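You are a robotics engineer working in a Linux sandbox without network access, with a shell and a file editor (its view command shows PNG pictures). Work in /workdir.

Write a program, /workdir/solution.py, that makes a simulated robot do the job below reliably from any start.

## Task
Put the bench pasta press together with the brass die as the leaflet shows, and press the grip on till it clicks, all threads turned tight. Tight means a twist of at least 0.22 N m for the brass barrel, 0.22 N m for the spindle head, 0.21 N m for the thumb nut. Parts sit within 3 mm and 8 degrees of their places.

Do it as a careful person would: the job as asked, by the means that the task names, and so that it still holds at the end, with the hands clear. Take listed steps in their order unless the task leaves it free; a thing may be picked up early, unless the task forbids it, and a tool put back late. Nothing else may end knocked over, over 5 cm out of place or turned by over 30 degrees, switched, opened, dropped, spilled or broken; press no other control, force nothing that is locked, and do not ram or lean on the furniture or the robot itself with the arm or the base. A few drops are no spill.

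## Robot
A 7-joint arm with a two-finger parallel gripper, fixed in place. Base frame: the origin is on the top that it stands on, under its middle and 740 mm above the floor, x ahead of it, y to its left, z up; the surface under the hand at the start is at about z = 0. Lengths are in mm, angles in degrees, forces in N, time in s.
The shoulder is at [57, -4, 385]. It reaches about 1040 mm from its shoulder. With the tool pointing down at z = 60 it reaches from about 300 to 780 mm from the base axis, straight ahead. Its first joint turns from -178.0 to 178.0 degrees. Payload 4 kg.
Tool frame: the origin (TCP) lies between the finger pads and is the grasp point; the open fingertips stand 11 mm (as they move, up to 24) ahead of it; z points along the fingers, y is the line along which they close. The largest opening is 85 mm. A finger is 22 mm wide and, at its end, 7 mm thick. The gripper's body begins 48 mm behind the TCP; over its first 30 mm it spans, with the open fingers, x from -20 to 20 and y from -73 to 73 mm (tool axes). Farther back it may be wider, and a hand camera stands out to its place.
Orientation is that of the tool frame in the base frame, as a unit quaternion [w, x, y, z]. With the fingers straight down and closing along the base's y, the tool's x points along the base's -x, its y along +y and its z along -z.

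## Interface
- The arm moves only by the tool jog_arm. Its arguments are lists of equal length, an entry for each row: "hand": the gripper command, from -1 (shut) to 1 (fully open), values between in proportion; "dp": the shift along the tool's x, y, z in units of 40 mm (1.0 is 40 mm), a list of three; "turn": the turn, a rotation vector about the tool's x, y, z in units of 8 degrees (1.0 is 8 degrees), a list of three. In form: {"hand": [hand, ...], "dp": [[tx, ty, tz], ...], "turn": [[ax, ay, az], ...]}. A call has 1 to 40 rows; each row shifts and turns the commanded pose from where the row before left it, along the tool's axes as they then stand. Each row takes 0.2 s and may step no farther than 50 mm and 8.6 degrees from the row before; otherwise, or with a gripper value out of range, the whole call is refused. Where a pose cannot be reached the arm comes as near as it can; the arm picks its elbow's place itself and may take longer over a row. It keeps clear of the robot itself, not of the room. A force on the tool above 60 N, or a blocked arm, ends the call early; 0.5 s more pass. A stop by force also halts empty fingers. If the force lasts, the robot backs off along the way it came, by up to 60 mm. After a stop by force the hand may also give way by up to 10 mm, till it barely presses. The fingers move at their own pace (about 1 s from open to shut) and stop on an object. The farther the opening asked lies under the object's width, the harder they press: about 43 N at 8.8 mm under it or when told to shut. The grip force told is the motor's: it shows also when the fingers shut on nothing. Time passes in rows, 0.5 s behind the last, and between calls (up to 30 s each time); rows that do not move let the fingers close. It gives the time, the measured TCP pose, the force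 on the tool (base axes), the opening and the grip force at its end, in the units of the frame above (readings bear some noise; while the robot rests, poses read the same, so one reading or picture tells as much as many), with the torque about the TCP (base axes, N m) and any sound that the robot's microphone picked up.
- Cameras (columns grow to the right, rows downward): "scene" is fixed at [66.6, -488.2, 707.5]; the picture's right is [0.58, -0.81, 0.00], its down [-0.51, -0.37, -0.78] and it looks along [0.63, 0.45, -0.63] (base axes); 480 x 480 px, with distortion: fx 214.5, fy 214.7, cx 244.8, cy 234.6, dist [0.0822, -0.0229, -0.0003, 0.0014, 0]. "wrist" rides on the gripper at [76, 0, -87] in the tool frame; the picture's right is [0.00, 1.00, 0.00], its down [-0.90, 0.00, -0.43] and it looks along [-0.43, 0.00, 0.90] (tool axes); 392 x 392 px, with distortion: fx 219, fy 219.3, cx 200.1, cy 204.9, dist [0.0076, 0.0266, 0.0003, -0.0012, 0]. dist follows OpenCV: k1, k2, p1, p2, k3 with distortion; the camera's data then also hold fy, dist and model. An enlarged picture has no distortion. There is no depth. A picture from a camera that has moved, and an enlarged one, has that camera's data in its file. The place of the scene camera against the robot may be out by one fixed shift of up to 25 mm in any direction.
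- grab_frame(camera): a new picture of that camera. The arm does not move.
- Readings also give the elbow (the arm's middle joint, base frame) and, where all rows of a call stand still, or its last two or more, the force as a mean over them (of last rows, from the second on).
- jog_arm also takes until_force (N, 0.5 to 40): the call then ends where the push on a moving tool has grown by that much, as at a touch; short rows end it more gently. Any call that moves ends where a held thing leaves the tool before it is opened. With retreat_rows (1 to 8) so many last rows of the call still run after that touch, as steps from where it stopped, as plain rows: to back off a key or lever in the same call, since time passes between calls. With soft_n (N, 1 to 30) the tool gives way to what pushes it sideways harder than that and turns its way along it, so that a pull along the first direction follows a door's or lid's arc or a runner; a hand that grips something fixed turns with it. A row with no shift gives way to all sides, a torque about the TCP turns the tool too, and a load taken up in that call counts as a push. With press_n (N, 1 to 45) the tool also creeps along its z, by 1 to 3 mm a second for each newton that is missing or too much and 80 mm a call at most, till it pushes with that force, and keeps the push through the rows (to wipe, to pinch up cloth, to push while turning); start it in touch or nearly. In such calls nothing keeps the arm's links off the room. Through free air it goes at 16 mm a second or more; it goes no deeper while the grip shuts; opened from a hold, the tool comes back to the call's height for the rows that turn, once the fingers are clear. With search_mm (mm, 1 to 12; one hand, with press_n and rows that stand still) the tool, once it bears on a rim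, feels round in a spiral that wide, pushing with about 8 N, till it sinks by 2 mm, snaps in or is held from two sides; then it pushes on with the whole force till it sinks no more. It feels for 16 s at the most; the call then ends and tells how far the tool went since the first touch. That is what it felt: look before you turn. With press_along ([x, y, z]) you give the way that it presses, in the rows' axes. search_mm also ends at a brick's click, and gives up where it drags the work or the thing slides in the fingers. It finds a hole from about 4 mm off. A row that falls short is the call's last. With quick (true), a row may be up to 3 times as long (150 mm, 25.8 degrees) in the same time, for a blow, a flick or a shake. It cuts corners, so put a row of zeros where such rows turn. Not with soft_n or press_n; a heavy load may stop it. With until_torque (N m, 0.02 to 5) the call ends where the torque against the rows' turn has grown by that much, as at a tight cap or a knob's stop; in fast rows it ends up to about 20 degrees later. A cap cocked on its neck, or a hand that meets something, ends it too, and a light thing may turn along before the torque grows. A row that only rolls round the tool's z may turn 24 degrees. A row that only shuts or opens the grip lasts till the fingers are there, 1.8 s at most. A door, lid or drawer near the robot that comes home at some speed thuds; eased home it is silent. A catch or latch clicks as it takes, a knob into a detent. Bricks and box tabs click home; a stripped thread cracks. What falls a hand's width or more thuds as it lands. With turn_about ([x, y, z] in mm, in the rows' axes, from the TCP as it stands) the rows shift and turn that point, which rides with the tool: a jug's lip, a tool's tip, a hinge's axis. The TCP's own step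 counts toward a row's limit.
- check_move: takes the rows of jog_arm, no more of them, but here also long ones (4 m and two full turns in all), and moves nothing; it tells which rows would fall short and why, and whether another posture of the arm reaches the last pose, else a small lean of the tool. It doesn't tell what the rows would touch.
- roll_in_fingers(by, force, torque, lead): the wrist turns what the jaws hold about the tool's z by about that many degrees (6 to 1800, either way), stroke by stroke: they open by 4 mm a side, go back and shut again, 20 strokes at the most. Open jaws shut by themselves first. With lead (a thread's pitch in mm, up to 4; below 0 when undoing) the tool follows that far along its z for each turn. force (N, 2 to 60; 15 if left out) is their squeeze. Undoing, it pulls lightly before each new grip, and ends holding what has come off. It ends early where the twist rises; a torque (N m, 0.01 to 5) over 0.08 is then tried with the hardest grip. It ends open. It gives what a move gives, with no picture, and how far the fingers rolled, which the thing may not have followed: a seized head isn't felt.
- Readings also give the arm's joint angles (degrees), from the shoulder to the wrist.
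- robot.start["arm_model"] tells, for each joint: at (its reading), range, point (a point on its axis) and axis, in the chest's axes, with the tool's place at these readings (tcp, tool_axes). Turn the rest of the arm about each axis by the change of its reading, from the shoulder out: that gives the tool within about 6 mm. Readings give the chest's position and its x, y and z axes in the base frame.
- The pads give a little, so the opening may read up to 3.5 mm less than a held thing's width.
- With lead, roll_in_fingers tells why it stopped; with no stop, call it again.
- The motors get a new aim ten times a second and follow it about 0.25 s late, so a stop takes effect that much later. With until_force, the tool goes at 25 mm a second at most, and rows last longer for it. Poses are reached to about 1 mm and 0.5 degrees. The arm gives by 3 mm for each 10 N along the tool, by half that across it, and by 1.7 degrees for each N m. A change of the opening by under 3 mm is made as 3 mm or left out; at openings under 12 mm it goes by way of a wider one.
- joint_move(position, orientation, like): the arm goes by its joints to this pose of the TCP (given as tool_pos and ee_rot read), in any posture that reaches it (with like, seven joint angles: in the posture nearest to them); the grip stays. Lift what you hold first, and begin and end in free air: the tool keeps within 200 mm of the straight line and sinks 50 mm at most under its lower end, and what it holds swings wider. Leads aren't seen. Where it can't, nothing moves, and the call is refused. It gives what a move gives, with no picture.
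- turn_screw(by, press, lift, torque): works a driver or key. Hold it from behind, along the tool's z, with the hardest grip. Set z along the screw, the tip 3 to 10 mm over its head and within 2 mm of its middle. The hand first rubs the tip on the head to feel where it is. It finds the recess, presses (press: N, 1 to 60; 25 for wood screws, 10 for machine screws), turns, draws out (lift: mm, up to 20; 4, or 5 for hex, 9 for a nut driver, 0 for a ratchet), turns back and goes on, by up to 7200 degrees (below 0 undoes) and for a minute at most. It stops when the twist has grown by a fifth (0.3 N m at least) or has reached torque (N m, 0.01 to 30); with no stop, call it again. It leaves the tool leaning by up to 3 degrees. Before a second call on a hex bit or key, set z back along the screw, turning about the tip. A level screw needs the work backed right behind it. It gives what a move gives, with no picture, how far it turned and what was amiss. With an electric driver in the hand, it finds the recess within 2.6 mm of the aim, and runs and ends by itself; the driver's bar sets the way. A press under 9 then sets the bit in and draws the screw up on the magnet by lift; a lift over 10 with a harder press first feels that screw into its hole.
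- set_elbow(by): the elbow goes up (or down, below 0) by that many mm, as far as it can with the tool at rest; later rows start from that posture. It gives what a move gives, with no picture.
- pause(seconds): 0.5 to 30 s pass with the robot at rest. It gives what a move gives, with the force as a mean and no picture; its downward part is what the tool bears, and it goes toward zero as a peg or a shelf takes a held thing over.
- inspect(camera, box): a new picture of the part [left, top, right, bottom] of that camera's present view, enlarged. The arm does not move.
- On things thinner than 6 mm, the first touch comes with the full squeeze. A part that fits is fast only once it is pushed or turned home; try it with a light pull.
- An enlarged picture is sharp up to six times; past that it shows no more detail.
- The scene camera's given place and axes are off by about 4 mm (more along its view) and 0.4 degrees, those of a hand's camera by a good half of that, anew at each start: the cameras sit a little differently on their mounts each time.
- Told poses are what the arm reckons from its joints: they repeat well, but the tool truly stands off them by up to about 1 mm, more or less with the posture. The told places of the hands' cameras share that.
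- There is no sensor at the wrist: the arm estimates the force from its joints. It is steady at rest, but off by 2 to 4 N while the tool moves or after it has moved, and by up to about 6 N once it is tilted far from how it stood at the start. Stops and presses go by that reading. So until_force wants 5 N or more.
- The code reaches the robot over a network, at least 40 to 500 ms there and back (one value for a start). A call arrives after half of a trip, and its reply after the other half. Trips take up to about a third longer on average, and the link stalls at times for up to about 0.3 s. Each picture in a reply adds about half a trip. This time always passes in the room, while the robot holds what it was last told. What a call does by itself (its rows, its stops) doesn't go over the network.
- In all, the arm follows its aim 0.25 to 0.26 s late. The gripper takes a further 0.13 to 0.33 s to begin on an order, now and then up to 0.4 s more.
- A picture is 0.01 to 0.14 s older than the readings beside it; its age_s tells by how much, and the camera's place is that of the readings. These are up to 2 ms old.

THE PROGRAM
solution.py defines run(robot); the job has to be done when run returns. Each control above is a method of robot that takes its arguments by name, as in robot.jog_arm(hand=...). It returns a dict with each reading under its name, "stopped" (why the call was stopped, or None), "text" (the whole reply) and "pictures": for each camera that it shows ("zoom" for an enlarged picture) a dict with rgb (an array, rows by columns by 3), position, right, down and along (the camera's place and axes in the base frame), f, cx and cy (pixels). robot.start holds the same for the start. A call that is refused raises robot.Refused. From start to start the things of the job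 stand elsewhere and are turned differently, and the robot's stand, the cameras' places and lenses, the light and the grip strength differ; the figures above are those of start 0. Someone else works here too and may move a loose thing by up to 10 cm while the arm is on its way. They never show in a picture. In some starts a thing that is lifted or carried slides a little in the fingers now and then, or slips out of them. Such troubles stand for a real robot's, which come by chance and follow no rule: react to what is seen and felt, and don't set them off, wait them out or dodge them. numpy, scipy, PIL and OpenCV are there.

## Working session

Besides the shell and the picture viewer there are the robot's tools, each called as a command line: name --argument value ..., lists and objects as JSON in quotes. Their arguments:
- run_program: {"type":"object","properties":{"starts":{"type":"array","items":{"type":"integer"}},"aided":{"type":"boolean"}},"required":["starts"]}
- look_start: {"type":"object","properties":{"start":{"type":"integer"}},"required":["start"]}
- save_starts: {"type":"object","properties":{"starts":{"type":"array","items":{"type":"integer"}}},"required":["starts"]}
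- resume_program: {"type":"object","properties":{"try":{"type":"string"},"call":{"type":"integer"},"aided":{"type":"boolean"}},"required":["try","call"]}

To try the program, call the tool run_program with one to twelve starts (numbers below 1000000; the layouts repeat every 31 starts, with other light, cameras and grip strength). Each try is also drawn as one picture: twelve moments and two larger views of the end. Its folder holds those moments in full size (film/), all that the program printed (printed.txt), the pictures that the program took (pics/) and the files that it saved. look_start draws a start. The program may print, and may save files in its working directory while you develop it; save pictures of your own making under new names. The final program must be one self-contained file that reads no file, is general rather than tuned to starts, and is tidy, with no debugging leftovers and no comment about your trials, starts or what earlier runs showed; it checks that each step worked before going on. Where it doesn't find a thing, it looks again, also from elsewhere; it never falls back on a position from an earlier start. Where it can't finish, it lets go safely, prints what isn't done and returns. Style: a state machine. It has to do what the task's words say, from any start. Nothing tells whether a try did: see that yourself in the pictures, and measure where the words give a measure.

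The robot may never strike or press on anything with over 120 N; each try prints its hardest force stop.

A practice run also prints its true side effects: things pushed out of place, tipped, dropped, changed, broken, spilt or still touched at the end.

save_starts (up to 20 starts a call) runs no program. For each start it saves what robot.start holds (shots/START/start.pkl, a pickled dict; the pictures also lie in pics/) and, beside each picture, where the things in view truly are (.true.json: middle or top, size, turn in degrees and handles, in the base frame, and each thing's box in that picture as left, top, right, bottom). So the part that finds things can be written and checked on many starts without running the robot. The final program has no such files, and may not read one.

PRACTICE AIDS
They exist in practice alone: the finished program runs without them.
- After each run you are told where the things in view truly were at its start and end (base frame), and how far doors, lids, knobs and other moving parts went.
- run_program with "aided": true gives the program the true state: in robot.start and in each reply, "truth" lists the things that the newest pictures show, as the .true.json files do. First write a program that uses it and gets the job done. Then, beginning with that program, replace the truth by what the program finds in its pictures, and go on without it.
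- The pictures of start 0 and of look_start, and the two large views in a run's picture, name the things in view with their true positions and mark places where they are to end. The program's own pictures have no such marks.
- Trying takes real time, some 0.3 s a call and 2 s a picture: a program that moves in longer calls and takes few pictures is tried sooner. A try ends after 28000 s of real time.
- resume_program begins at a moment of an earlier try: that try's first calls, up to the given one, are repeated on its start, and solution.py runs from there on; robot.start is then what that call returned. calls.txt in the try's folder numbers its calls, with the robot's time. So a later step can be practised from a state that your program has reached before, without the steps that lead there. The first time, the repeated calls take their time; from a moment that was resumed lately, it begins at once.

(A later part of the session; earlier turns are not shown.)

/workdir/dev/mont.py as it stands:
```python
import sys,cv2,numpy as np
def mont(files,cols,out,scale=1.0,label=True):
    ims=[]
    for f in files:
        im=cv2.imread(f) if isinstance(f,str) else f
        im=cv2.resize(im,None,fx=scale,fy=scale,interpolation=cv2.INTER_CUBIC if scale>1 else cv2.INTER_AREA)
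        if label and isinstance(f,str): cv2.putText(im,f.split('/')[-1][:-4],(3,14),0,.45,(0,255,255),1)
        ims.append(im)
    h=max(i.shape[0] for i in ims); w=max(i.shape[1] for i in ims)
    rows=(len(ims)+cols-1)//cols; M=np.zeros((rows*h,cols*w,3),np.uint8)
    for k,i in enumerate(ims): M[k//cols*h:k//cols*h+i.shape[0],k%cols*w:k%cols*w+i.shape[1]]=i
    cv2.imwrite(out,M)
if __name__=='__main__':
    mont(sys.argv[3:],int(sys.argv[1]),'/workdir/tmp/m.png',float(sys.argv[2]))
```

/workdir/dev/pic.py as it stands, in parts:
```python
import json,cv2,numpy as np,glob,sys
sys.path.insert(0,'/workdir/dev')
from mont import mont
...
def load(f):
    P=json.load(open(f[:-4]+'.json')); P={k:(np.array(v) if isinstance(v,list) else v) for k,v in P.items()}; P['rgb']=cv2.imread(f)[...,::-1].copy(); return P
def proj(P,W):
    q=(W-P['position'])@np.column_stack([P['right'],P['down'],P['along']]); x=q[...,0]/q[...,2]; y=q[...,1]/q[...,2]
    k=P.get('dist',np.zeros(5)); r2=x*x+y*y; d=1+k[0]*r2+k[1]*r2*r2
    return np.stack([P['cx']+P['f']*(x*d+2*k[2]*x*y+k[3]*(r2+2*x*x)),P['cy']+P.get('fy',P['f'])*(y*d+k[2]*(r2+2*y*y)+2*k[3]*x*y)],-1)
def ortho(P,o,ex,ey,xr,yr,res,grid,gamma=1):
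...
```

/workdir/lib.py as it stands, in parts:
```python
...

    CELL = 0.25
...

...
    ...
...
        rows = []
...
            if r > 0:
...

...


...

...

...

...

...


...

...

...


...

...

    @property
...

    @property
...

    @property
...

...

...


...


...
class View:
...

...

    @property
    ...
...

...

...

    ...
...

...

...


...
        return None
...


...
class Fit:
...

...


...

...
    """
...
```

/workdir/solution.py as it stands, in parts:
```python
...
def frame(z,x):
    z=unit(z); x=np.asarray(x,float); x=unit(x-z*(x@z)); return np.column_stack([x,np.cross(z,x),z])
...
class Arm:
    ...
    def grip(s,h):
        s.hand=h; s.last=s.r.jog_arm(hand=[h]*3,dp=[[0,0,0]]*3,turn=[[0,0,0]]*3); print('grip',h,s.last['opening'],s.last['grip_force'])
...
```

View /workdir/tmp/m.png

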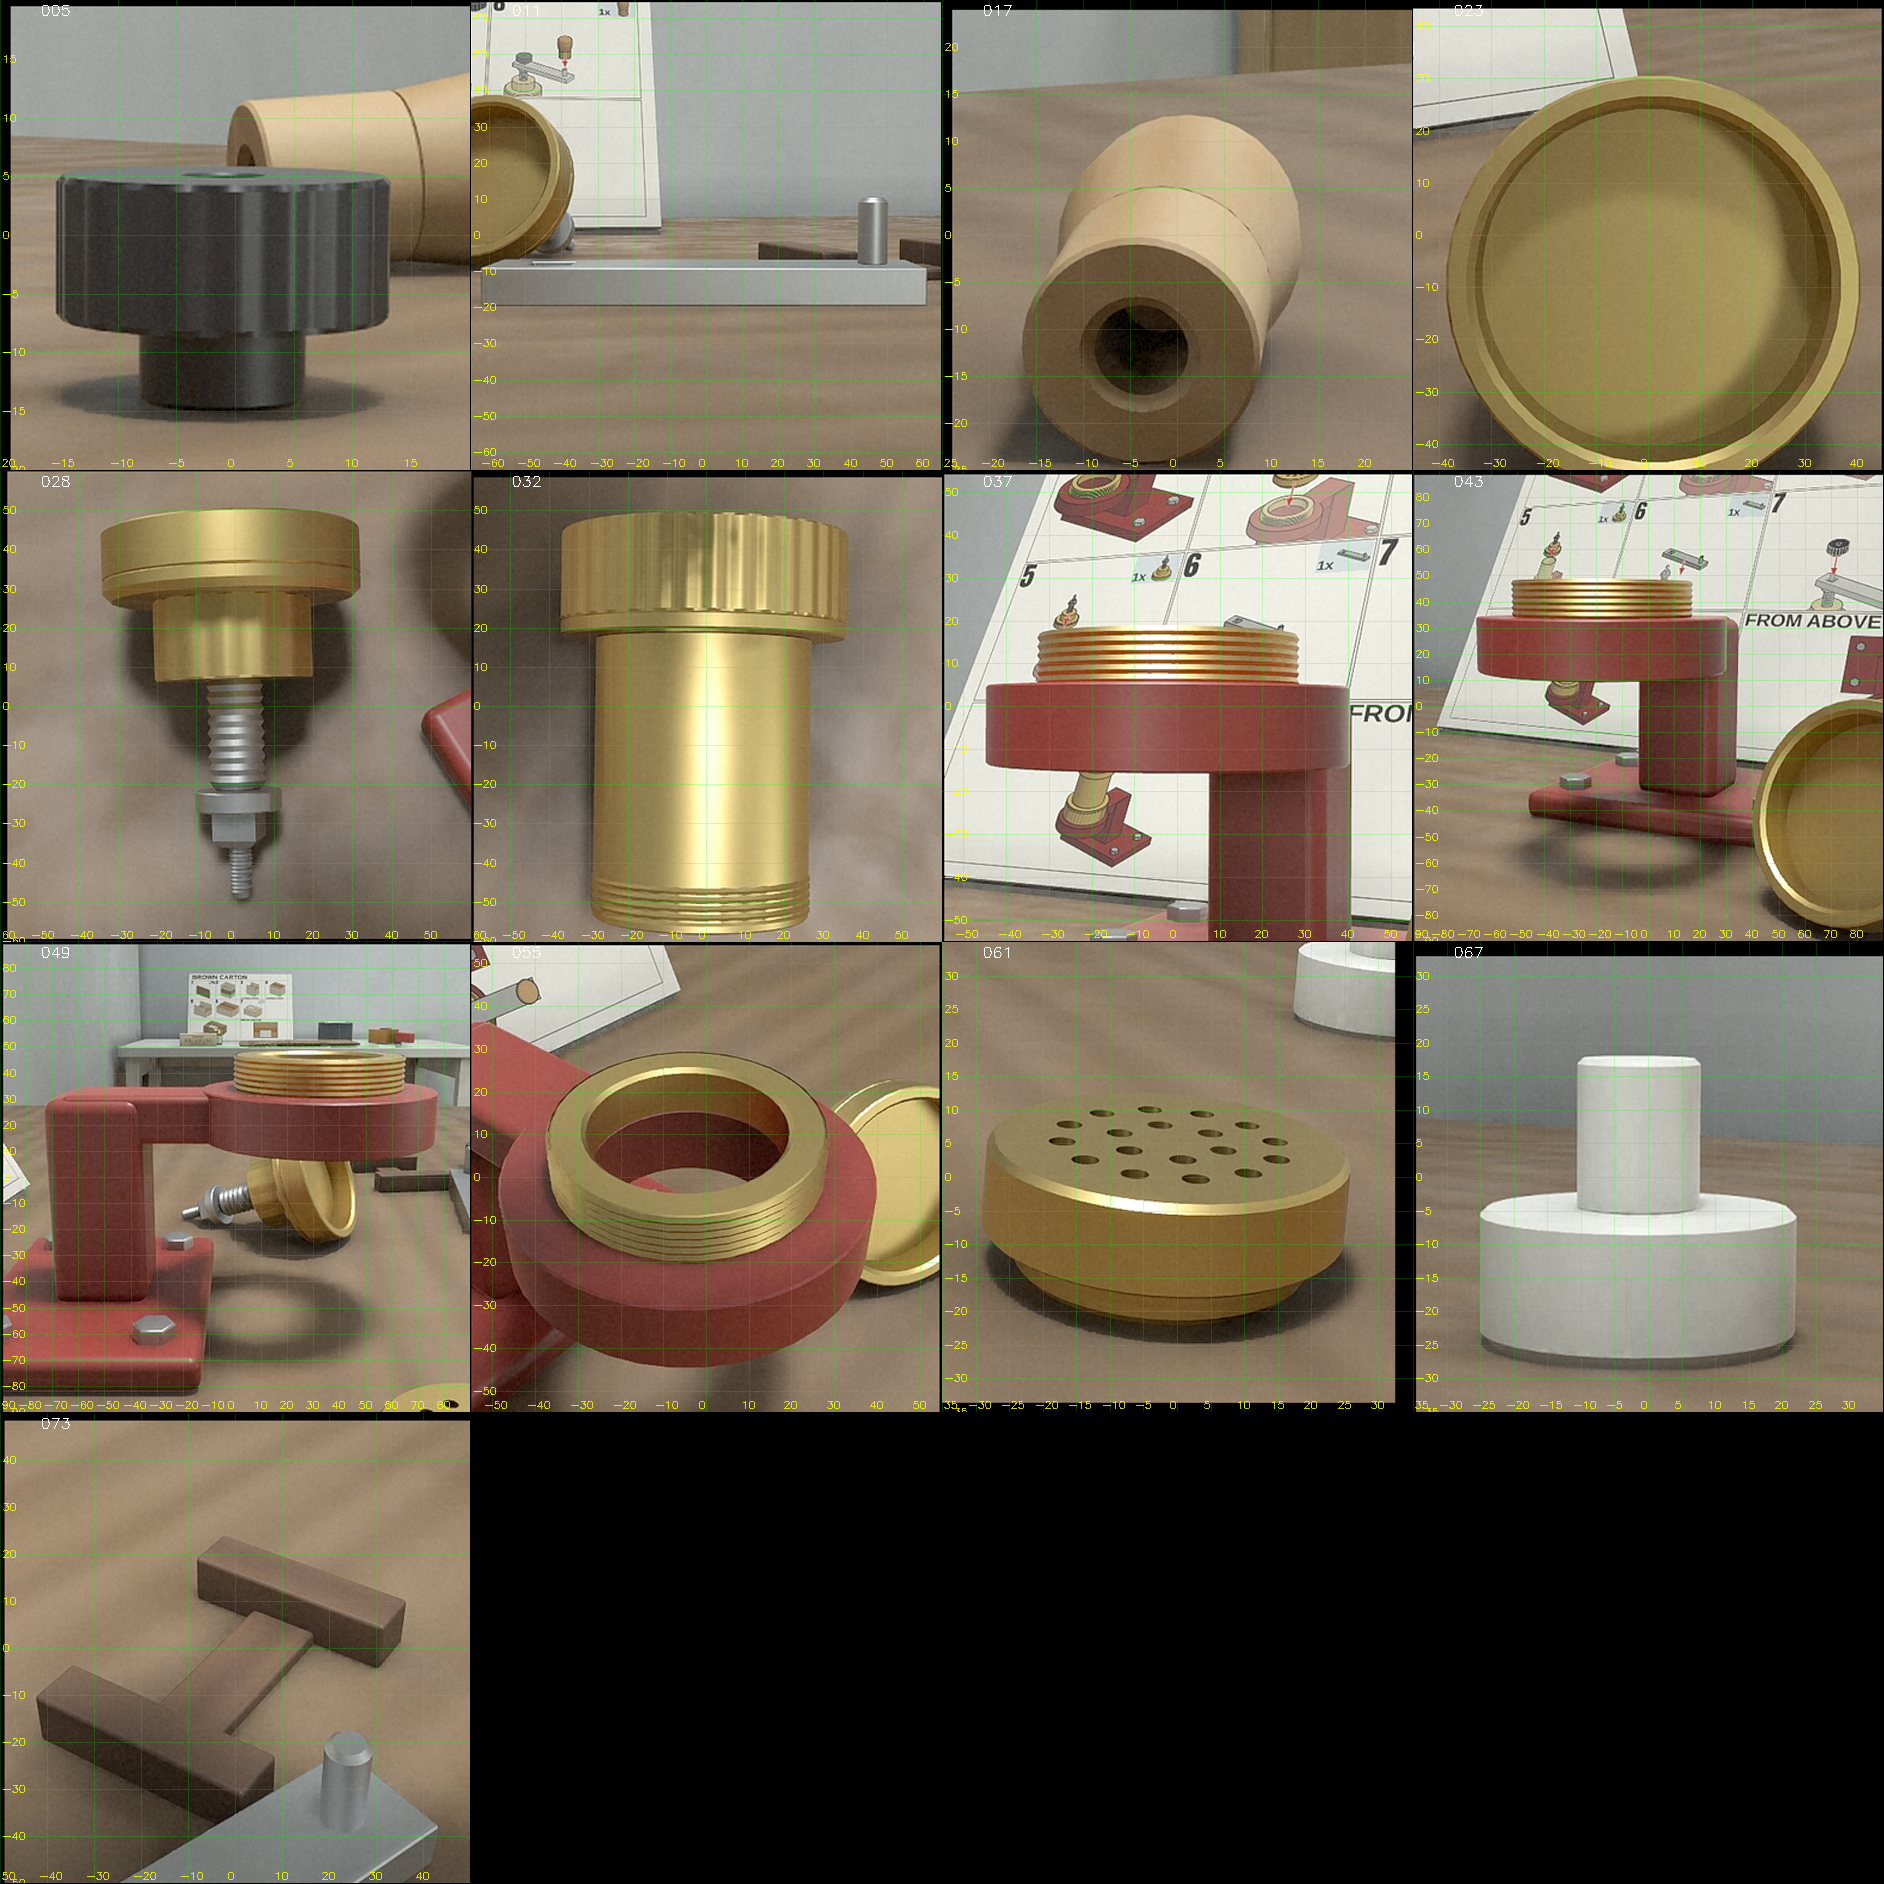

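```bash
cd /workdir; mkdir -p src
cat > src/00_head.py <<'EOF'
"""Puts the bench pasta press together: die, barrel, piston, spindle head, crank, nut, grip.

Lengths are in mm and angles in degrees. A pose is a 4 x 4 matrix in the base frame.
"""
import math
from dataclasses import dataclass

import cv2
import numpy as np
from scipy.spatial.transform import Rotation as Rot

X, Y, Z = np.eye(3)


# ---------------------------------------------------------------- poses

def unit(v):
    v = np.asarray(v, float)
    return v / np.maximum(np.linalg.norm(v, axis=-1, keepdims=True), 1e-9)


def wrap(angle, period=360):
    return (angle + period / 2) % period - period / 2


def turn(axis, angle):
    return Rot.from_rotvec(unit(axis) * math.radians(angle)).as_matrix()


def heading(angle):
    return np.array([math.cos(math.radians(angle)), math.sin(math.radians(angle)), 0.0])


def bearing(v):
    return math.degrees(math.atan2(v[1], v[0]))


def angle_between(a, b):
    return math.degrees(math.acos(np.clip(unit(a) @ unit(b), -1, 1)))


def axes_from(z, x):
    """Axes with the given z, their x as near to the given one as can be."""
    z = unit(z)
    x = unit(x - z * (z @ x))
    return np.column_stack([x, np.cross(z, x), z])


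def pose(place=(0, 0, 0), axes=None):
    T = np.eye(4)
    T[:3, 3] = place
    if axes is not None:
        T[:3, :3] = axes
    return T


def about(point, rotation):
    """The motion that turns the world about a point."""
    return pose(point - rotation @ point, rotation)


def inverse(T):
    return np.linalg.inv(T)


def carry(T, points):
    return points @ T[:3, :3].T + T[:3, 3]


def gap(A, B):
    """How far apart two poses are, in mm and in degrees."""
    swing = Rot.from_matrix(A[:3, :3].T @ B[:3, :3]).magnitude()
    return np.linalg.norm(A[:3, 3] - B[:3, 3]), math.degrees(swing)


def twist(x):
    """The pose for a shift x[:3] and a rotation vector x[3:] in degrees."""
    return pose(x[:3], Rot.from_rotvec(np.radians(x[3:])).as_matrix())


def spread_over(length, spacing):
    """Evenly spaced fractions of a length."""
    count = max(1, round(length / spacing))
    return (np.arange(count) + 0.5) / count


EOF
cat > src/10_shapes.py <<'EOF'
# ---------------------------------------------------------------- solids

class Lathe:
    """A solid of revolution; its profile runs anticlockwise through (radius, height) corners."""

    CELL = 0.25
    hollow = False

    def __init__(self, profile, x=0.0):
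        self.profile = np.array(profile, float)
        self.origin = np.array([x, 0.0, 0.0])
        self.steps = np.roll(self.profile, -1, 0) - self.profile
        self.normals = unit(self.steps[:, ::-1] * [1, -1])
        self.low = np.array([0.0, self.profile[:, 1].min() - 2])
        self.high = self.profile.max(0) + 2
        self.table = self._distance_table()

    def _distance_table(self):
        ranges = [np.arange(a, b + self.CELL, self.CELL) for a, b in zip(self.low, self.high)]
        grid = np.stack(np.meshgrid(*ranges, indexing="ij"), -1)
        nearest = np.full(grid.shape[:2], np.inf)
        inside = np.zeros(grid.shape[:2], bool)
        for corner, step in zip(self.profile, self.steps):
            if corner[0] == 0 and step[0] == 0:
                continue
            offset = grid - corner
            share = np.clip(offset @ step / (step @ step), 0, 1)
            nearest = np.minimum(nearest, np.linalg.norm(offset - share[..., None] * step, axis=-1))
            if step[1]:
                level = (offset[..., 1] >= 0) != (offset[..., 1] >= step[1])
                inside ^= level & (offset[..., 0] < offset[..., 1] * step[0] / step[1])
        return np.where(inside, -nearest, nearest)

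    def distance(self, points):
        r = np.hypot(points[..., 0] - self.origin[0], points[..., 1])
        z = points[..., 2]
        r_in, z_in = np.minimum(r, self.high[0]), np.clip(z, self.low[1], self.high[1])
        near = self.table[(r_in / self.CELL + 0.5).astype(int), ((z_in - self.low[1]) / self.CELL + 0.5).astype(int)]
        beyond = np.hypot(r - r_in, z - z_in)
        return np.where(beyond > 0, np.hypot(near - 2, beyond + 2), near)

    def edges(self, eye, spacing):
        """Points and tangents of the rims and flanks that may show from the eye."""
        eye = eye - self.origin
        far, side = math.hypot(eye[0], eye[1]) + 1e-6, math.atan2(eye[1], eye[0])
        rows = []
        for corner, step, normal, before in zip(self.profile, self.steps, self.normals, np.roll(self.normals, 1, 0)):
            r, z = corner
            if r > 0:
                angles = 2 * np.pi * spread_over(2 * np.pi * r, spacing)
                sight = np.column_stack([far * np.cos(angles - side) - r, np.full(len(angles), eye[2] - z)])
                front, front_before = sight @ normal > 0, sight @ before > 0
                shown = front | front_before if normal @ before < 0.8 else front != front_before
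                rows += [(a, r, z, 0, 1, 0) for a in angles[shown]]
            length = math.hypot(*step)
            if normal[0] > 0.1 and length > spacing / 2:
                graze = (r - normal[1] * (eye[2] - z) / normal[0]) / far
                if abs(graze) < 1:
                    rows += [(side + sign * math.acos(graze), r + s * step[0], z + s * step[1], step[0], 0, step[1])
                             for sign in (-1, 1) for s in spread_over(length, spacing)]
        angle, r, z, outward, around, upward = np.reshape(rows, (-1, 6)).T
        c, s = np.cos(angle), np.sin(angle)
        tangents = np.column_stack([outward * c - around * s, outward * s + around * c, upward])
        return np.column_stack([r * c, r * s, z]) + self.origin, unit(tangents)

    def hulls(self):
        """Sets of points whose convex hulls together cover the solid."""
        ring = np.array([heading(a) for a in range(0, 360, 20)])
        return [np.vstack([ring * r + Z * z for r, z in (corner, corner + step)]) + self.origin
                for corner, step in zip(self.profile, self.steps) if step[1] > 0]


class Block:
    """A box between two corners; a hollow one is cut out of the solids before it."""

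    def __init__(self, low, high, hollow=False):
        self.middle = (np.array(low, float) + high) / 2
        self.half = np.abs(np.array(high, float) - low) / 2
        self.hollow = hollow

    def distance(self, points):
        x, y, z = (np.abs(points[..., k] - self.middle[k]) - self.half[k] for k in range(3))
        outside = np.sqrt(np.maximum(x, 0) ** 2 + np.maximum(y, 0) ** 2 + np.maximum(z, 0) ** 2)
        return outside + np.minimum(np.maximum(np.maximum(x, y), z), 0)

    def edges(self, eye, spacing):
        points, tangents = [], []
        for k in range(3):
            along = 2 * spread_over(2 * self.half[k], spacing) - 1
            for signs in ((0, 1, 1), (0, 1, -1), (0, -1, 1), (0, -1, -1)):
                corner = np.roll(signs, k)
                if self.hollow or np.any((eye - self.middle) * corner > self.half):
                    points.append(self.middle + self.half * (corner + np.outer(along, np.eye(3)[k])))
                    tangents.append(np.tile(np.eye(3)[k], (len(along), 1)))
        return np.vstack(points), np.vstack(tangents)

    def hulls(self):
        return [self.middle + self.half * (2 * np.array(list(np.ndindex(2, 2, 2))) - 1)]


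class Shape:
    """The solids of one kind of thing, in its own frame, with its colour."""

    def __init__(self, name, colour, *solids):
        self.name, self.colour, self.solids = name, colour, solids
        self.hulls = [hull for solid in solids if not solid.hollow for hull in solid.hulls()]
        self.corners = np.vstack(self.hulls)
        self.middle = (self.corners.min(0) + self.corners.max(0)) / 2
        self.height = self.corners[:, 2].max()
        self.radius = np.linalg.norm(self.corners - self.middle, axis=1).max()

    def distance(self, points):
        result = np.inf
        for solid in self.solids:
            d = solid.distance(points)
            result = np.maximum(result, -d) if solid.hollow else np.minimum(result, d)
        return result


@dataclass(eq=False)
class Thing:
    """A shape at a pose."""

    shape: Shape
    pose: np.ndarray

    @property
    def place(self):
        return self.pose[:3, 3]

    @property
    def axis(self):
        return self.pose[:3, 2]

    @property
    def middle(self):
        return carry(self.pose, self.shape.middle)

    def moved(self, motion):
        return Thing(self.shape, motion @ self.pose)

    def distance(self, points, within=0.0):
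        """Distances to the surface; those over `within` may come out too small."""
        offset = points - self.middle
        result = np.sqrt(np.einsum("...i,...i", offset, offset)) - self.shape.radius
        near = result < within
        result[near] = self.shape.distance(carry(inverse(self.pose), points[near]))
        return result


def outline(things, eye, spacing):
    """Points and tangents of the edges of some things that they do not hide from the eye."""
    points, tangents = [], []
    for thing in things:
        local_eye = carry(inverse(thing.pose), eye)
        for solid in thing.shape.solids:
            p, t = solid.edges(local_eye, spacing)
            points.append(carry(thing.pose, p))
            tangents.append(t @ thing.pose[:3, :3].T)
    points, tangents = np.vstack(points), np.vstack(tangents)
    depth = min(2 * sum(thing.shape.radius for thing in things), 200)
    steps = np.append([0.8, 1.6], np.arange(3, depth, max(2.5, spacing / 2)))
    rays = points[:, None] + unit(eye - points)[:, None] * steps[:, None]
    seen = np.all([thing.distance(rays).min(1) > -0.25 for thing in things], axis=0)
    return points[seen], tangents[seen]


EOF
cat > src/20_kit.py <<'EOF'
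# ---------------------------------------------------------------- the kit
# Each part's z points up as it is mounted, from its underside.

STAND = Shape(
    "stand", "red",
    Lathe([(22, 70), (42, 70), (42, 88), (30, 88), (30, 99), (29, 100), (23, 100), (22, 99)]),
    Block((-18, 52, 10), (18, 84, 88)),
    Block((-16, 36, 72), (16, 56, 88)),
    Block((-58, 38, 0), (58, 118, 10)))
DIE_PROFILE = [(0, 0), (19.5, 0), (21.5, 2.5), (21.5, 6), (26.5, 6), (26.5, 17), (25.5, 18), (0, 18)]
DIE = Shape("brass die", "brass", Lathe(DIE_PROFILE))
SPARE_DIE = Shape("blue die", "blue", Lathe(DIE_PROFILE))
BARREL = Shape(
    "brass barrel", "brass",
    Lathe([(32.5, 0), (36, 0), (36, 28), (27.5, 28), (27.5, 95), (26.5, 96), (24, 96), (24, 24), (30.5, 24), (30.5, 2)]))
PISTON = Shape(
    "piston", "white",
    Lathe([(0, 0), (21.5, 0), (23.5, 2), (23.5, 19), (22.5, 20), (9, 20), (9, 41), (8, 42), (0, 42)]))
HEAD = Shape(
    "spindle head", "brass",
    Lathe([(0, 12), (28, 12), (28, 2), (30, 0), (32.5, 0), (32.5, 17), (31.5, 18), (19.5, 18), (19.5, 40), (7, 40),
           (7, 66), (10, 66), (10, 71), (3, 71), (3, 92), (0, 92)]))
SQUARE = Shape("spindle's square", "steel", Block((-6, -6, 71), (6, 6, 79)))
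CRANK = Shape(
    "crank arm", "steel",
    Block((-16, -12, 0), (100, 12, 10)),
    Block((-6.3, -6.3, -0.01), (6.3, 6.3, 10.01), hollow=True),
    Lathe([(0, 10), (4, 10), (4, 27), (3, 28), (0, 28)], x=88))
NUT = Shape("thumb nut", "black", Lathe([(3.5, 0), (7, 0), (7, 6.5), (13.8, 6.5), (13.8, 19), (3.5, 19)]))
GRIP = Shape(
    "wooden grip", "beech",
    Lathe([(0, 20), (4.3, 20), (4.3, 1), (5.3, 0), (11, 0), (10.5, 20), (13.5, 36), (13, 47), (11.8, 50.5), (9, 52), (0, 52)]))
REST = Shape(
    "crank rest", "walnut",
    Block((-34, -24, 0), (-22, 24, 12)), Block((22, -24, 0), (34, 24, 12)), Block((-24, -8, 0), (24, 8, 4)))


EOF
cat > src/30_fit.py <<'EOF'
# ---------------------------------------------------------------- measuring in pictures

class View:
    """A picture without distortion, with its camera's pose and what blocks its sight."""

    def __init__(self, rgb, focal, centre, camera):
        self.rgb, self.focal, self.centre, self.camera = rgb, focal, np.array(centre, float), camera
        self.lab = cv2.cvtColor(rgb.astype(np.float32) / 255, cv2.COLOR_RGB2Lab) * np.float32([1, 1.5, 1.5])
        self.blocked = np.zeros(rgb.shape[:2], np.uint8)
        self._slopes = {}

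    @property
    def eye(self):
        return self.camera[:3, 3]

    def project(self, points):
        local = carry(inverse(self.camera), points)
        return self.centre + self.focal * local[..., :2] / np.maximum(local[..., 2:], 1.0)

    def on_level(self, pixels, height):
        """Where the rays through some pixels meet a level plane."""
        flat = (np.asarray(pixels, float) - self.centre) / self.focal
        rays = flat @ self.camera[:3, :2].T + self.camera[:3, 2]
        return self.eye + rays * (height - self.eye[2]) / np.minimum(rays[..., 2:], -0.05)

    def scale(self, point):
        """Pixels per mm at a point."""
        return self.focal / max((point - self.eye) @ self.camera[:3, 2], 1.0)

    def cover(self, things, border=0):
        """The mask of the pixels that some things cover."""
        mask = np.zeros(self.rgb.shape[:2], np.uint8)
        for thing in things:
            for hull in thing.shape.hulls:
                pixels = np.clip(self.project(carry(thing.pose, hull)), -2e4, 2e4)
                cv2.fillConvexPoly(mask, cv2.convexHull(np.round(pixels).astype(np.int32)), 1)
        return cv2.dilate(mask, np.ones((2 * border + 1,) * 2, np.uint8))

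    def shows(self, pixels, blocked):
        limit = np.array(blocked.shape[::-1]) - 3
        cells = np.clip(np.round(pixels), 0, limit).astype(int)
        return np.all((pixels > 2) & (pixels < limit), axis=1) & (blocked[cells[:, 1], cells[:, 0]] == 0)

    def slopes(self, blur):
        """The colour gradients along x and y, in units of the picture's usual gradient."""
        if blur not in self._slopes:
            smooth = cv2.GaussianBlur(self.lab, (0, 0), blur)
            dx, dy = cv2.Scharr(smooth, -1, 1, 0) / 32, cv2.Scharr(smooth, -1, 0, 1) / 32
            usual = np.percentile(np.sqrt((dx ** 2 + dy ** 2).sum(2)), 40) + 0.05
            self._slopes[blur] = dx / usual, dy / usual
        return self._slopes[blur]

    def trace(self, things, spacing, blocked):
        """The things' visible edge points, their pixels and their normals in the picture."""
        points, tangents = outline(things, self.eye, spacing)
        pixels = self.project(points)
        along = unit(self.project(points + 0.1 * tangents) - pixels)
        shown = self.shows(pixels, blocked)
        return points[shown], pixels[shown], (along[:, ::-1] * [1, -1])[shown]

    def edges_across(self, pixels, normals, reach, blur):
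        """Offsets and strengths (0 to 1) of the edges that cross each pixel's normal."""
        offsets = np.arange(-reach - 1, reach + 2, dtype=float)
        at = (pixels[:, None] + offsets[:, None] * normals[:, None]).astype(np.float32)
        dx, dy = (cv2.remap(d, at, None, cv2.INTER_CUBIC) for d in self.slopes(blur))
        nx, ny = normals.T[..., None, None]
        across, along = np.linalg.norm(dx * nx + dy * ny, axis=2), np.linalg.norm(dx * ny - dy * nx, axis=2)
        left, mid, right = across[:, :-2], across[:, 1:-1], across[:, 2:]
        peak = (mid > left) & (mid >= right)
        clear = np.maximum(mid - 1.5 * along[:, 1:-1] - 1, 0)
        shift = 0.5 * (right - left) / np.maximum(2 * mid - left - right, 1e-6)
        return offsets[1:-1] + peak * shift, peak * clear / (clear + 2)


def edge_rows(view, things, frame, blocked, width):
    """For one view: how each edge point moves with the things and with the camera, and the edges near it, in mm."""
    scale = view.scale(frame[:3, 3])
    points, pixels, normals = view.trace(things, max(5 / scale, 0.7 * width), blocked)
    if not len(points):
        return None
    local = carry(inverse(view.camera), points)
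    pull = np.column_stack([normals, -(normals * local[:, :2]).sum(1) / local[:, 2]])
    pull *= view.focal / local[:, 2:] / scale
    in_frame = pull @ view.camera[:3, :3].T @ frame[:3, :3]
    rows = np.hstack([in_frame, np.radians(np.cross(carry(inverse(frame), points), in_frame)),
                      -pull, -np.radians(np.cross(local, pull))])
    width_px = max(width * scale, 0.8)
    blur = 1.0 if width_px < 4 else 2.0
    offsets, strengths = view.edges_across(pixels, normals, math.ceil(3 * width_px), blur)
    return rows, offsets / scale, strengths, width_px / scale


@dataclass
class Fit:
    """The motion that lays things on their edges, the share of edges found, and the camera's own correction."""

    motion: np.ndarray
    score: float
    camera: np.ndarray


def fit(things, views, frame, slack, reach, hiders=(), camera_slack=(0, 0)):
    """Moves things as one body till their edges lie on those of the views.

    `slack` gives the likely shifts and turns along the axes of `frame`; `reach` how far off the edges may be.
    """
    give = np.maximum(np.concatenate([slack, np.repeat(camera_slack, 3)]), 1e-4)
    stiffness = np.diag(1 / give ** 2)
    blocked = [view.blocked | view.cover(hiders, 4) for view in views]
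    finest = max(0.2, 0.8 / max(view.scale(frame[:3, 3]) for view in views))
    rounds = max(1, math.ceil(math.log(max(reach / finest, 1), 1.7)))
    result, total = Fit(np.eye(4), 0.0, np.eye(4)), np.zeros(12)
    for width in [*np.geomspace(max(reach, finest), finest, rounds + 1), finest]:
        moved, pivot = [thing.moved(result.motion) for thing in things], result.motion @ frame
        data = [edge_rows(view, moved, pivot, mask, width) for view, mask in zip(views, blocked)]
        data = [d for d in data if d is not None]
        if sum(len(d[0]) for d in data) < 12:
            return Fit(np.eye(4), 0.0, np.eye(4))
        step = np.zeros(12)
        for _ in range(6):
            A, b, found = stiffness.copy(), -stiffness @ total, []
            for rows, offsets, strengths, sigma in data:
                weights = strengths * np.exp(-0.5 * ((offsets - (rows @ step)[:, None]) / sigma) ** 2)
                found.append(np.minimum(weights.max(1) * 3, 1))
                weights /= (weights.sum(1, keepdims=True) + 0.15) * len(rows) / 100 * max(sigma, 0.3) ** 2
                A += rows.T @ (rows * weights.sum(1, keepdims=True))
                b += rows.T @ (weights * offsets).sum(1)
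            step = np.linalg.solve(A, b)
        total += step
        result = Fit(pivot @ twist(step[:6]) @ inverse(frame), np.concatenate(found).mean(),
                     result.camera @ twist(step[6:]))
        for view in views:
            view.camera = view.camera @ twist(step[6:])
    return result


EOF
cat > dev/build.sh <<'EOF'
#!/bin/bash
cd /workdir; cat src/*.py > lib.py; cat lib.py $@ > solution.py
EOF
chmod +x dev/build.sh; cat src/*.py > lib.py
cat > dev/dv.py <<'EOF'
import sys,glob,json,time,pickle; sys.path[:0]=['/workdir','/workdir/dev']
from pic import load,mont
from lib import *
np.set_printoptions(precision=2,suppress=True,linewidth=160)
def mkview(P,corr=np.eye(4)):
    if isinstance(P,str): P=load(P)
    rgb=P['rgb']
    if 'dist' in P:
        K=np.array([[P['f'],0,P['cx']-.5],[0,P['fy'],P['cy']-.5],[0,0,1]]); K2=K.copy(); K2[1,1]=P['f']; rgb=cv2.undistort(rgb,K,np.array(P['dist']),None,K2)
    R=Rot.from_matrix(np.column_stack([P['right'],P['down'],P['along']])).as_matrix()
    return View(rgb,P['f'],(P['cx']-.5,P['cy']-.5),pose(P['position'],R)@corr)
def draw(v,things,s=1.2,sp=5,text=None,gamma=.8):
    im=cv2.resize((255*(v.rgb[...,::-1]/255.)**gamma).astype('u1'),None,fx=s,fy=s,interpolation=cv2.INTER_CUBIC)
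    for g in things:
        g=g if isinstance(g,list) else [g]
        _,px,_=v.trace(g,sp/v.scale(g[-1].middle),v.blocked)
        for p in ((px+.5)*s-.5): cv2.circle(im,tuple(np.round(p*8).astype(int)),6,(0,255,0),-1,cv2.LINE_AA,3)
    if text: cv2.putText(im,text,(3,14),0,.45,(0,255,255),1)
    return im
EOF
cat > dev/meas.py <<'EOF'
from dv import *
def ax(az,tilt): return axes_from(heading(az)*math.sin(math.radians(tilt))+Z*math.cos(math.radians(tilt)),heading(az+90))
def at(s,c,R): return Thing(s,pose(np.array(c)-R@s.middle,R))
A='runs/005_start1/pics/%03d_zoom.png';B='runs/007_start1/pics/%03d_zoom.png'
I=np.eye(3)
G=[(Thing(STAND,pose([391,300,0],turn(Z,0))),[A%34,B%37,B%43,B%49,B%55]),
(at(DIE,[282,270,9],I),[A%18,B%61]),(at(PISTON,[148,403,21],I),[A%20,B%67]),(at(NUT,[641,144,9.5],I),[A%30,B%5]),
(at(CRANK,[541,183,14],turn(Z,-12)),[A%27,B%11]),(at(BARREL,[354,92,33],ax(-157,97)),[A%23,B%32]),(at(HEAD,[495,321,19],ax(62,111)),[A%25,B%23,B%28]),
(at(GRIP,[750,199,13],ax(-35,86)),[A%32,B%17]),(at(REST,[608,217,6],turn(Z,8)),[B%73])]
corr=pose([-1.5,3,0]);ims=[];out=[]
for k,(t,fs) in enumerate(G):
    V=[mkview(f,corr) for f in fs]; t0=time.time()
    r=fit([t],V,pose(t.middle),[5,5,5,0,0,5] if k in(0,1,2,3,4,8) else [5]*6,3,camera_slack=(3,.3) if k==0 else (0,0))
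    if k==0: corr=corr@r.camera; print('cam',corr[:3,3],Rot.from_matrix(corr[:3,:3]).as_rotvec(degrees=True))
    t2=t.moved(r.motion); print(t.shape.name,round(r.score,2),t2.middle-t.middle,t2.place,round(angle_between(t2.axis,Z),1),round(time.time()-t0,2))
    for v in V:
        r=fit([t2],[v],pose(t2.middle,v.camera[:3,:3]),[1,1,0,.2,.2,.2],.7); t3=t2.moved(r.motion); print('    ',round(r.score,2),t3.middle-t2.middle)
        ims.append(draw(v,[t3],1.2)); out.append((v,t3))
sel=[int(a) for a in sys.argv[1:]]
mont([ims[i] for i in sel],4,'tmp/m.png')
pickle.dump([(v.rgb,v.focal,v.centre,v.camera,t.shape.name,t.pose) for v,t in out],open('tmp/meas.pkl','wb'))
EOF
python3 dev/meas.py 0 1 2 3 4 6 8 10 13 14 17 18
```

```text
cam [-0.87  5.3   2.27] [ 0.58  0.04 -0.28]
stand 0.51 [-0.59  0.35 -0.31] [389.37 300.36  -0.31] 0.0 0.47
     0.51 [-0.17  0.06 -0.  ]
     0.68 [-0.07 -0.03  0.13]
     0.52 [ 0.01 -0.01 -0.1 ]
     0.45 [-0.14 -0.19 -0.51]
     0.61 [-0.12 -0.03 -0.12]
brass die 0.59 [-0.29  0.65  0.17] [281.71 270.65   0.17] 0.0 0.09
     0.85 [0.02 0.02 0.  ]
     0.82 [-0.51 -0.89 -0.2 ]
piston 0.63 [-1.04  0.39 -1.2 ] [146.96 403.39  -1.2 ] 0.0 0.1
     0.63 [0.25 0.35 0.  ]
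     0.77 [-0.16 -0.12 -0.04]
thumb nut 0.73 [ 0.03  0.66 -0.82] [641.03 144.66  -0.82] 0.0 0.08
     0.87 [-0.05  0.07  0.  ]
     0.72 [ 0.15 -0.18  0.03]
crank arm 0.81 [ 0.14  0.85 -0.88] [500.05 192.58  -0.88] 0.0 0.08
     0.85 [-0.1   0.02  0.  ]
     0.81 [ 0.29 -0.05  0.11]
brass barrel 0.52 [-0.06  0.84 -7.56] [397.8  111.23  31.96] 97.8 0.1
     0.54 [-0.37  0.23  0.  ]
     0.57 [0.17 0.02 0.02]
spindle head 0.41 [-0.91 -0.14  0.09] [475.18 282.24  35.43] 110.8 0.19
     0.43 [-0.58  0.01  0.  ]
     0.51 [ 0.1  -0.02  0.07]
     0.35 [ 0.    0.07 -0.03]
wooden grip 0.61 [-0.16  1.08 -1.41] [728.21 214.5   11.17] 89.1 0.09
     0.63 [0.04 0.07 0.  ]
     0.6 [-0.03 -0.09  0.04]
crank rest 0.75 [ 1.15  1.12 -2.73] [609.15 218.12  -2.73] 0.0 0.05
     0.75 [ 0. -0. -0.]
```

View /workdir/tmp/m.png

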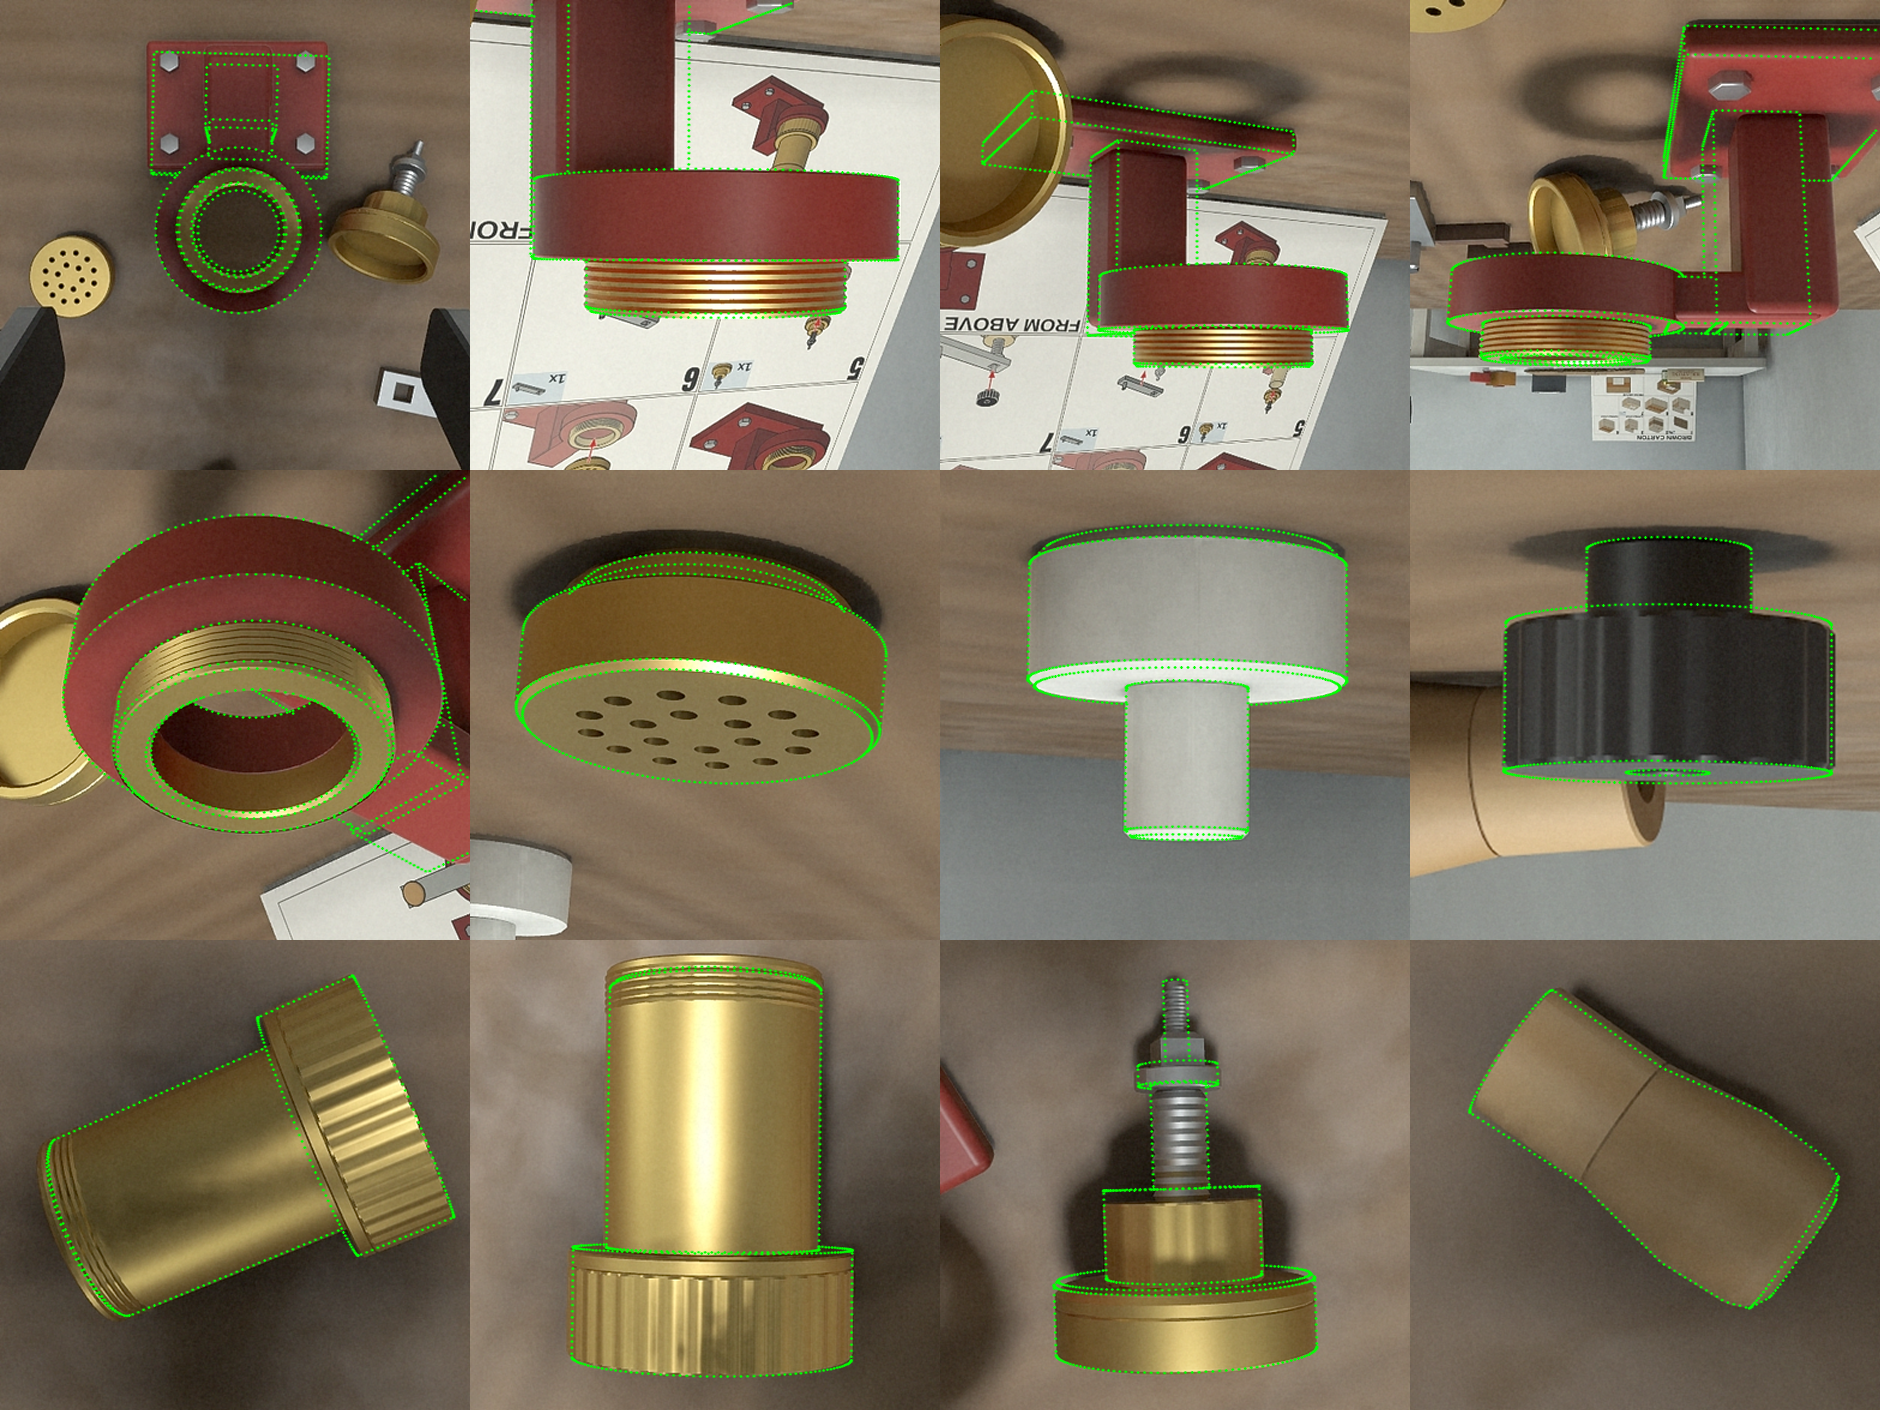

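```bash
cd /workdir; python3 -c "
import sys; sys.path.insert(0,'dev')
from pic import *
ims=[]
for i in (6,7,11,10):
    P=load(f'shots/{i}/pics/000_scene.png'); ims.append(ortho(P,[0,0,100],[1,0,0],[0,1,0],(-300,300),(-300,350),1.4,50,.5))
for i in (6,7): ims.append(ortho(load(f'shots/{i}/pics/000_scene.png'),[0,120,0],[1,0,0],[0,0,1],(-500,300),(0,900),1.9,100,.5))
P=load('shots/7/pics/000_scene.png'); ims.append(cv2.resize(P['rgb'][170:350,270:410,::-1],None,fx=2.6,fy=2.6))
ims.append(cv2.imread('runs/004_start1/pics/006_wrist.png'))
mont(ims,4,'tmp/m.png')
import pickle
for i in range(0,31,4):
    s=pickle.load(open(f'shots/{i}/start.pkl','rb')); P=s['pictures']['wrist']; R=np.array(s['arm_model']['tool_axes']).T
    print((R.T@(P['position']-s['tool_pos'])).round(1),(R.T@P['along']).round(4),(R.T@P['right']).round(4),P['f'],P['cx'],P['cy'],P['dist'])
"
```

```text
[ 75.5   0.3 -86.9] [-4.303e-01 -6.000e-04  9.027e-01] [6.0e-04 1.0e+00 1.1e-03] 219.0 200.1 204.9 [ 0.0076  0.0266  0.0003 -0.0012  0.    ]
[ 75.7   0.2 -86.8] [-0.4293  0.0021  0.9032] [ 4.0e-04  1.0e+00 -2.1e-03] 219.0 200.1 204.9 [ 0.0076  0.0266  0.0003 -0.0012  0.    ]
[ 75.8   0.5 -86.2] [-4.319e-01 -8.000e-04  9.019e-01] [-1.4e-03  1.0e+00  2.0e-04] 219.0 200.1 204.9 [ 0.0076  0.0266  0.0003 -0.0012  0.    ]
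[ 76.1   0.  -86.7] [-0.43   -0.0017  0.9029] [-0.      1.      0.0019] 219.0 200.1 204.9 [ 0.0076  0.0266  0.0003 -0.0012  0.    ]
[ 75.5  -0.3 -86.8] [-0.43    0.      0.9028] [7.e-04 1.e+00 4.e-04] 219.0 200.1 204.9 [ 0.0076  0.0266  0.0003 -0.0012  0.    ]
[ 75.1  -0.3 -86.7] [-4.301e-01 -1.000e-04  9.028e-01] [4.e-04 1.e+00 3.e-04] 219.0 200.1 204.9 [ 0.0076  0.0266  0.0003 -0.0012  0.    ]
[ 75.5   0.1 -86.6] [-0.4318 -0.0014  0.902 ] [-8.0e-04  1.0e+00  1.1e-03] 219.0 200.1 204.9 [ 0.0076  0.0266  0.0003 -0.0012  0.    ]
[ 76.    0.2 -86.7] [-4.302e-01  8.000e-04  9.027e-01] [ 1.2e-03  1.0e+00 -3.0e-04] 219.0 200.1 204.9 [ 0.0076  0.0266  0.0003 -0.0012  0.    ]
```

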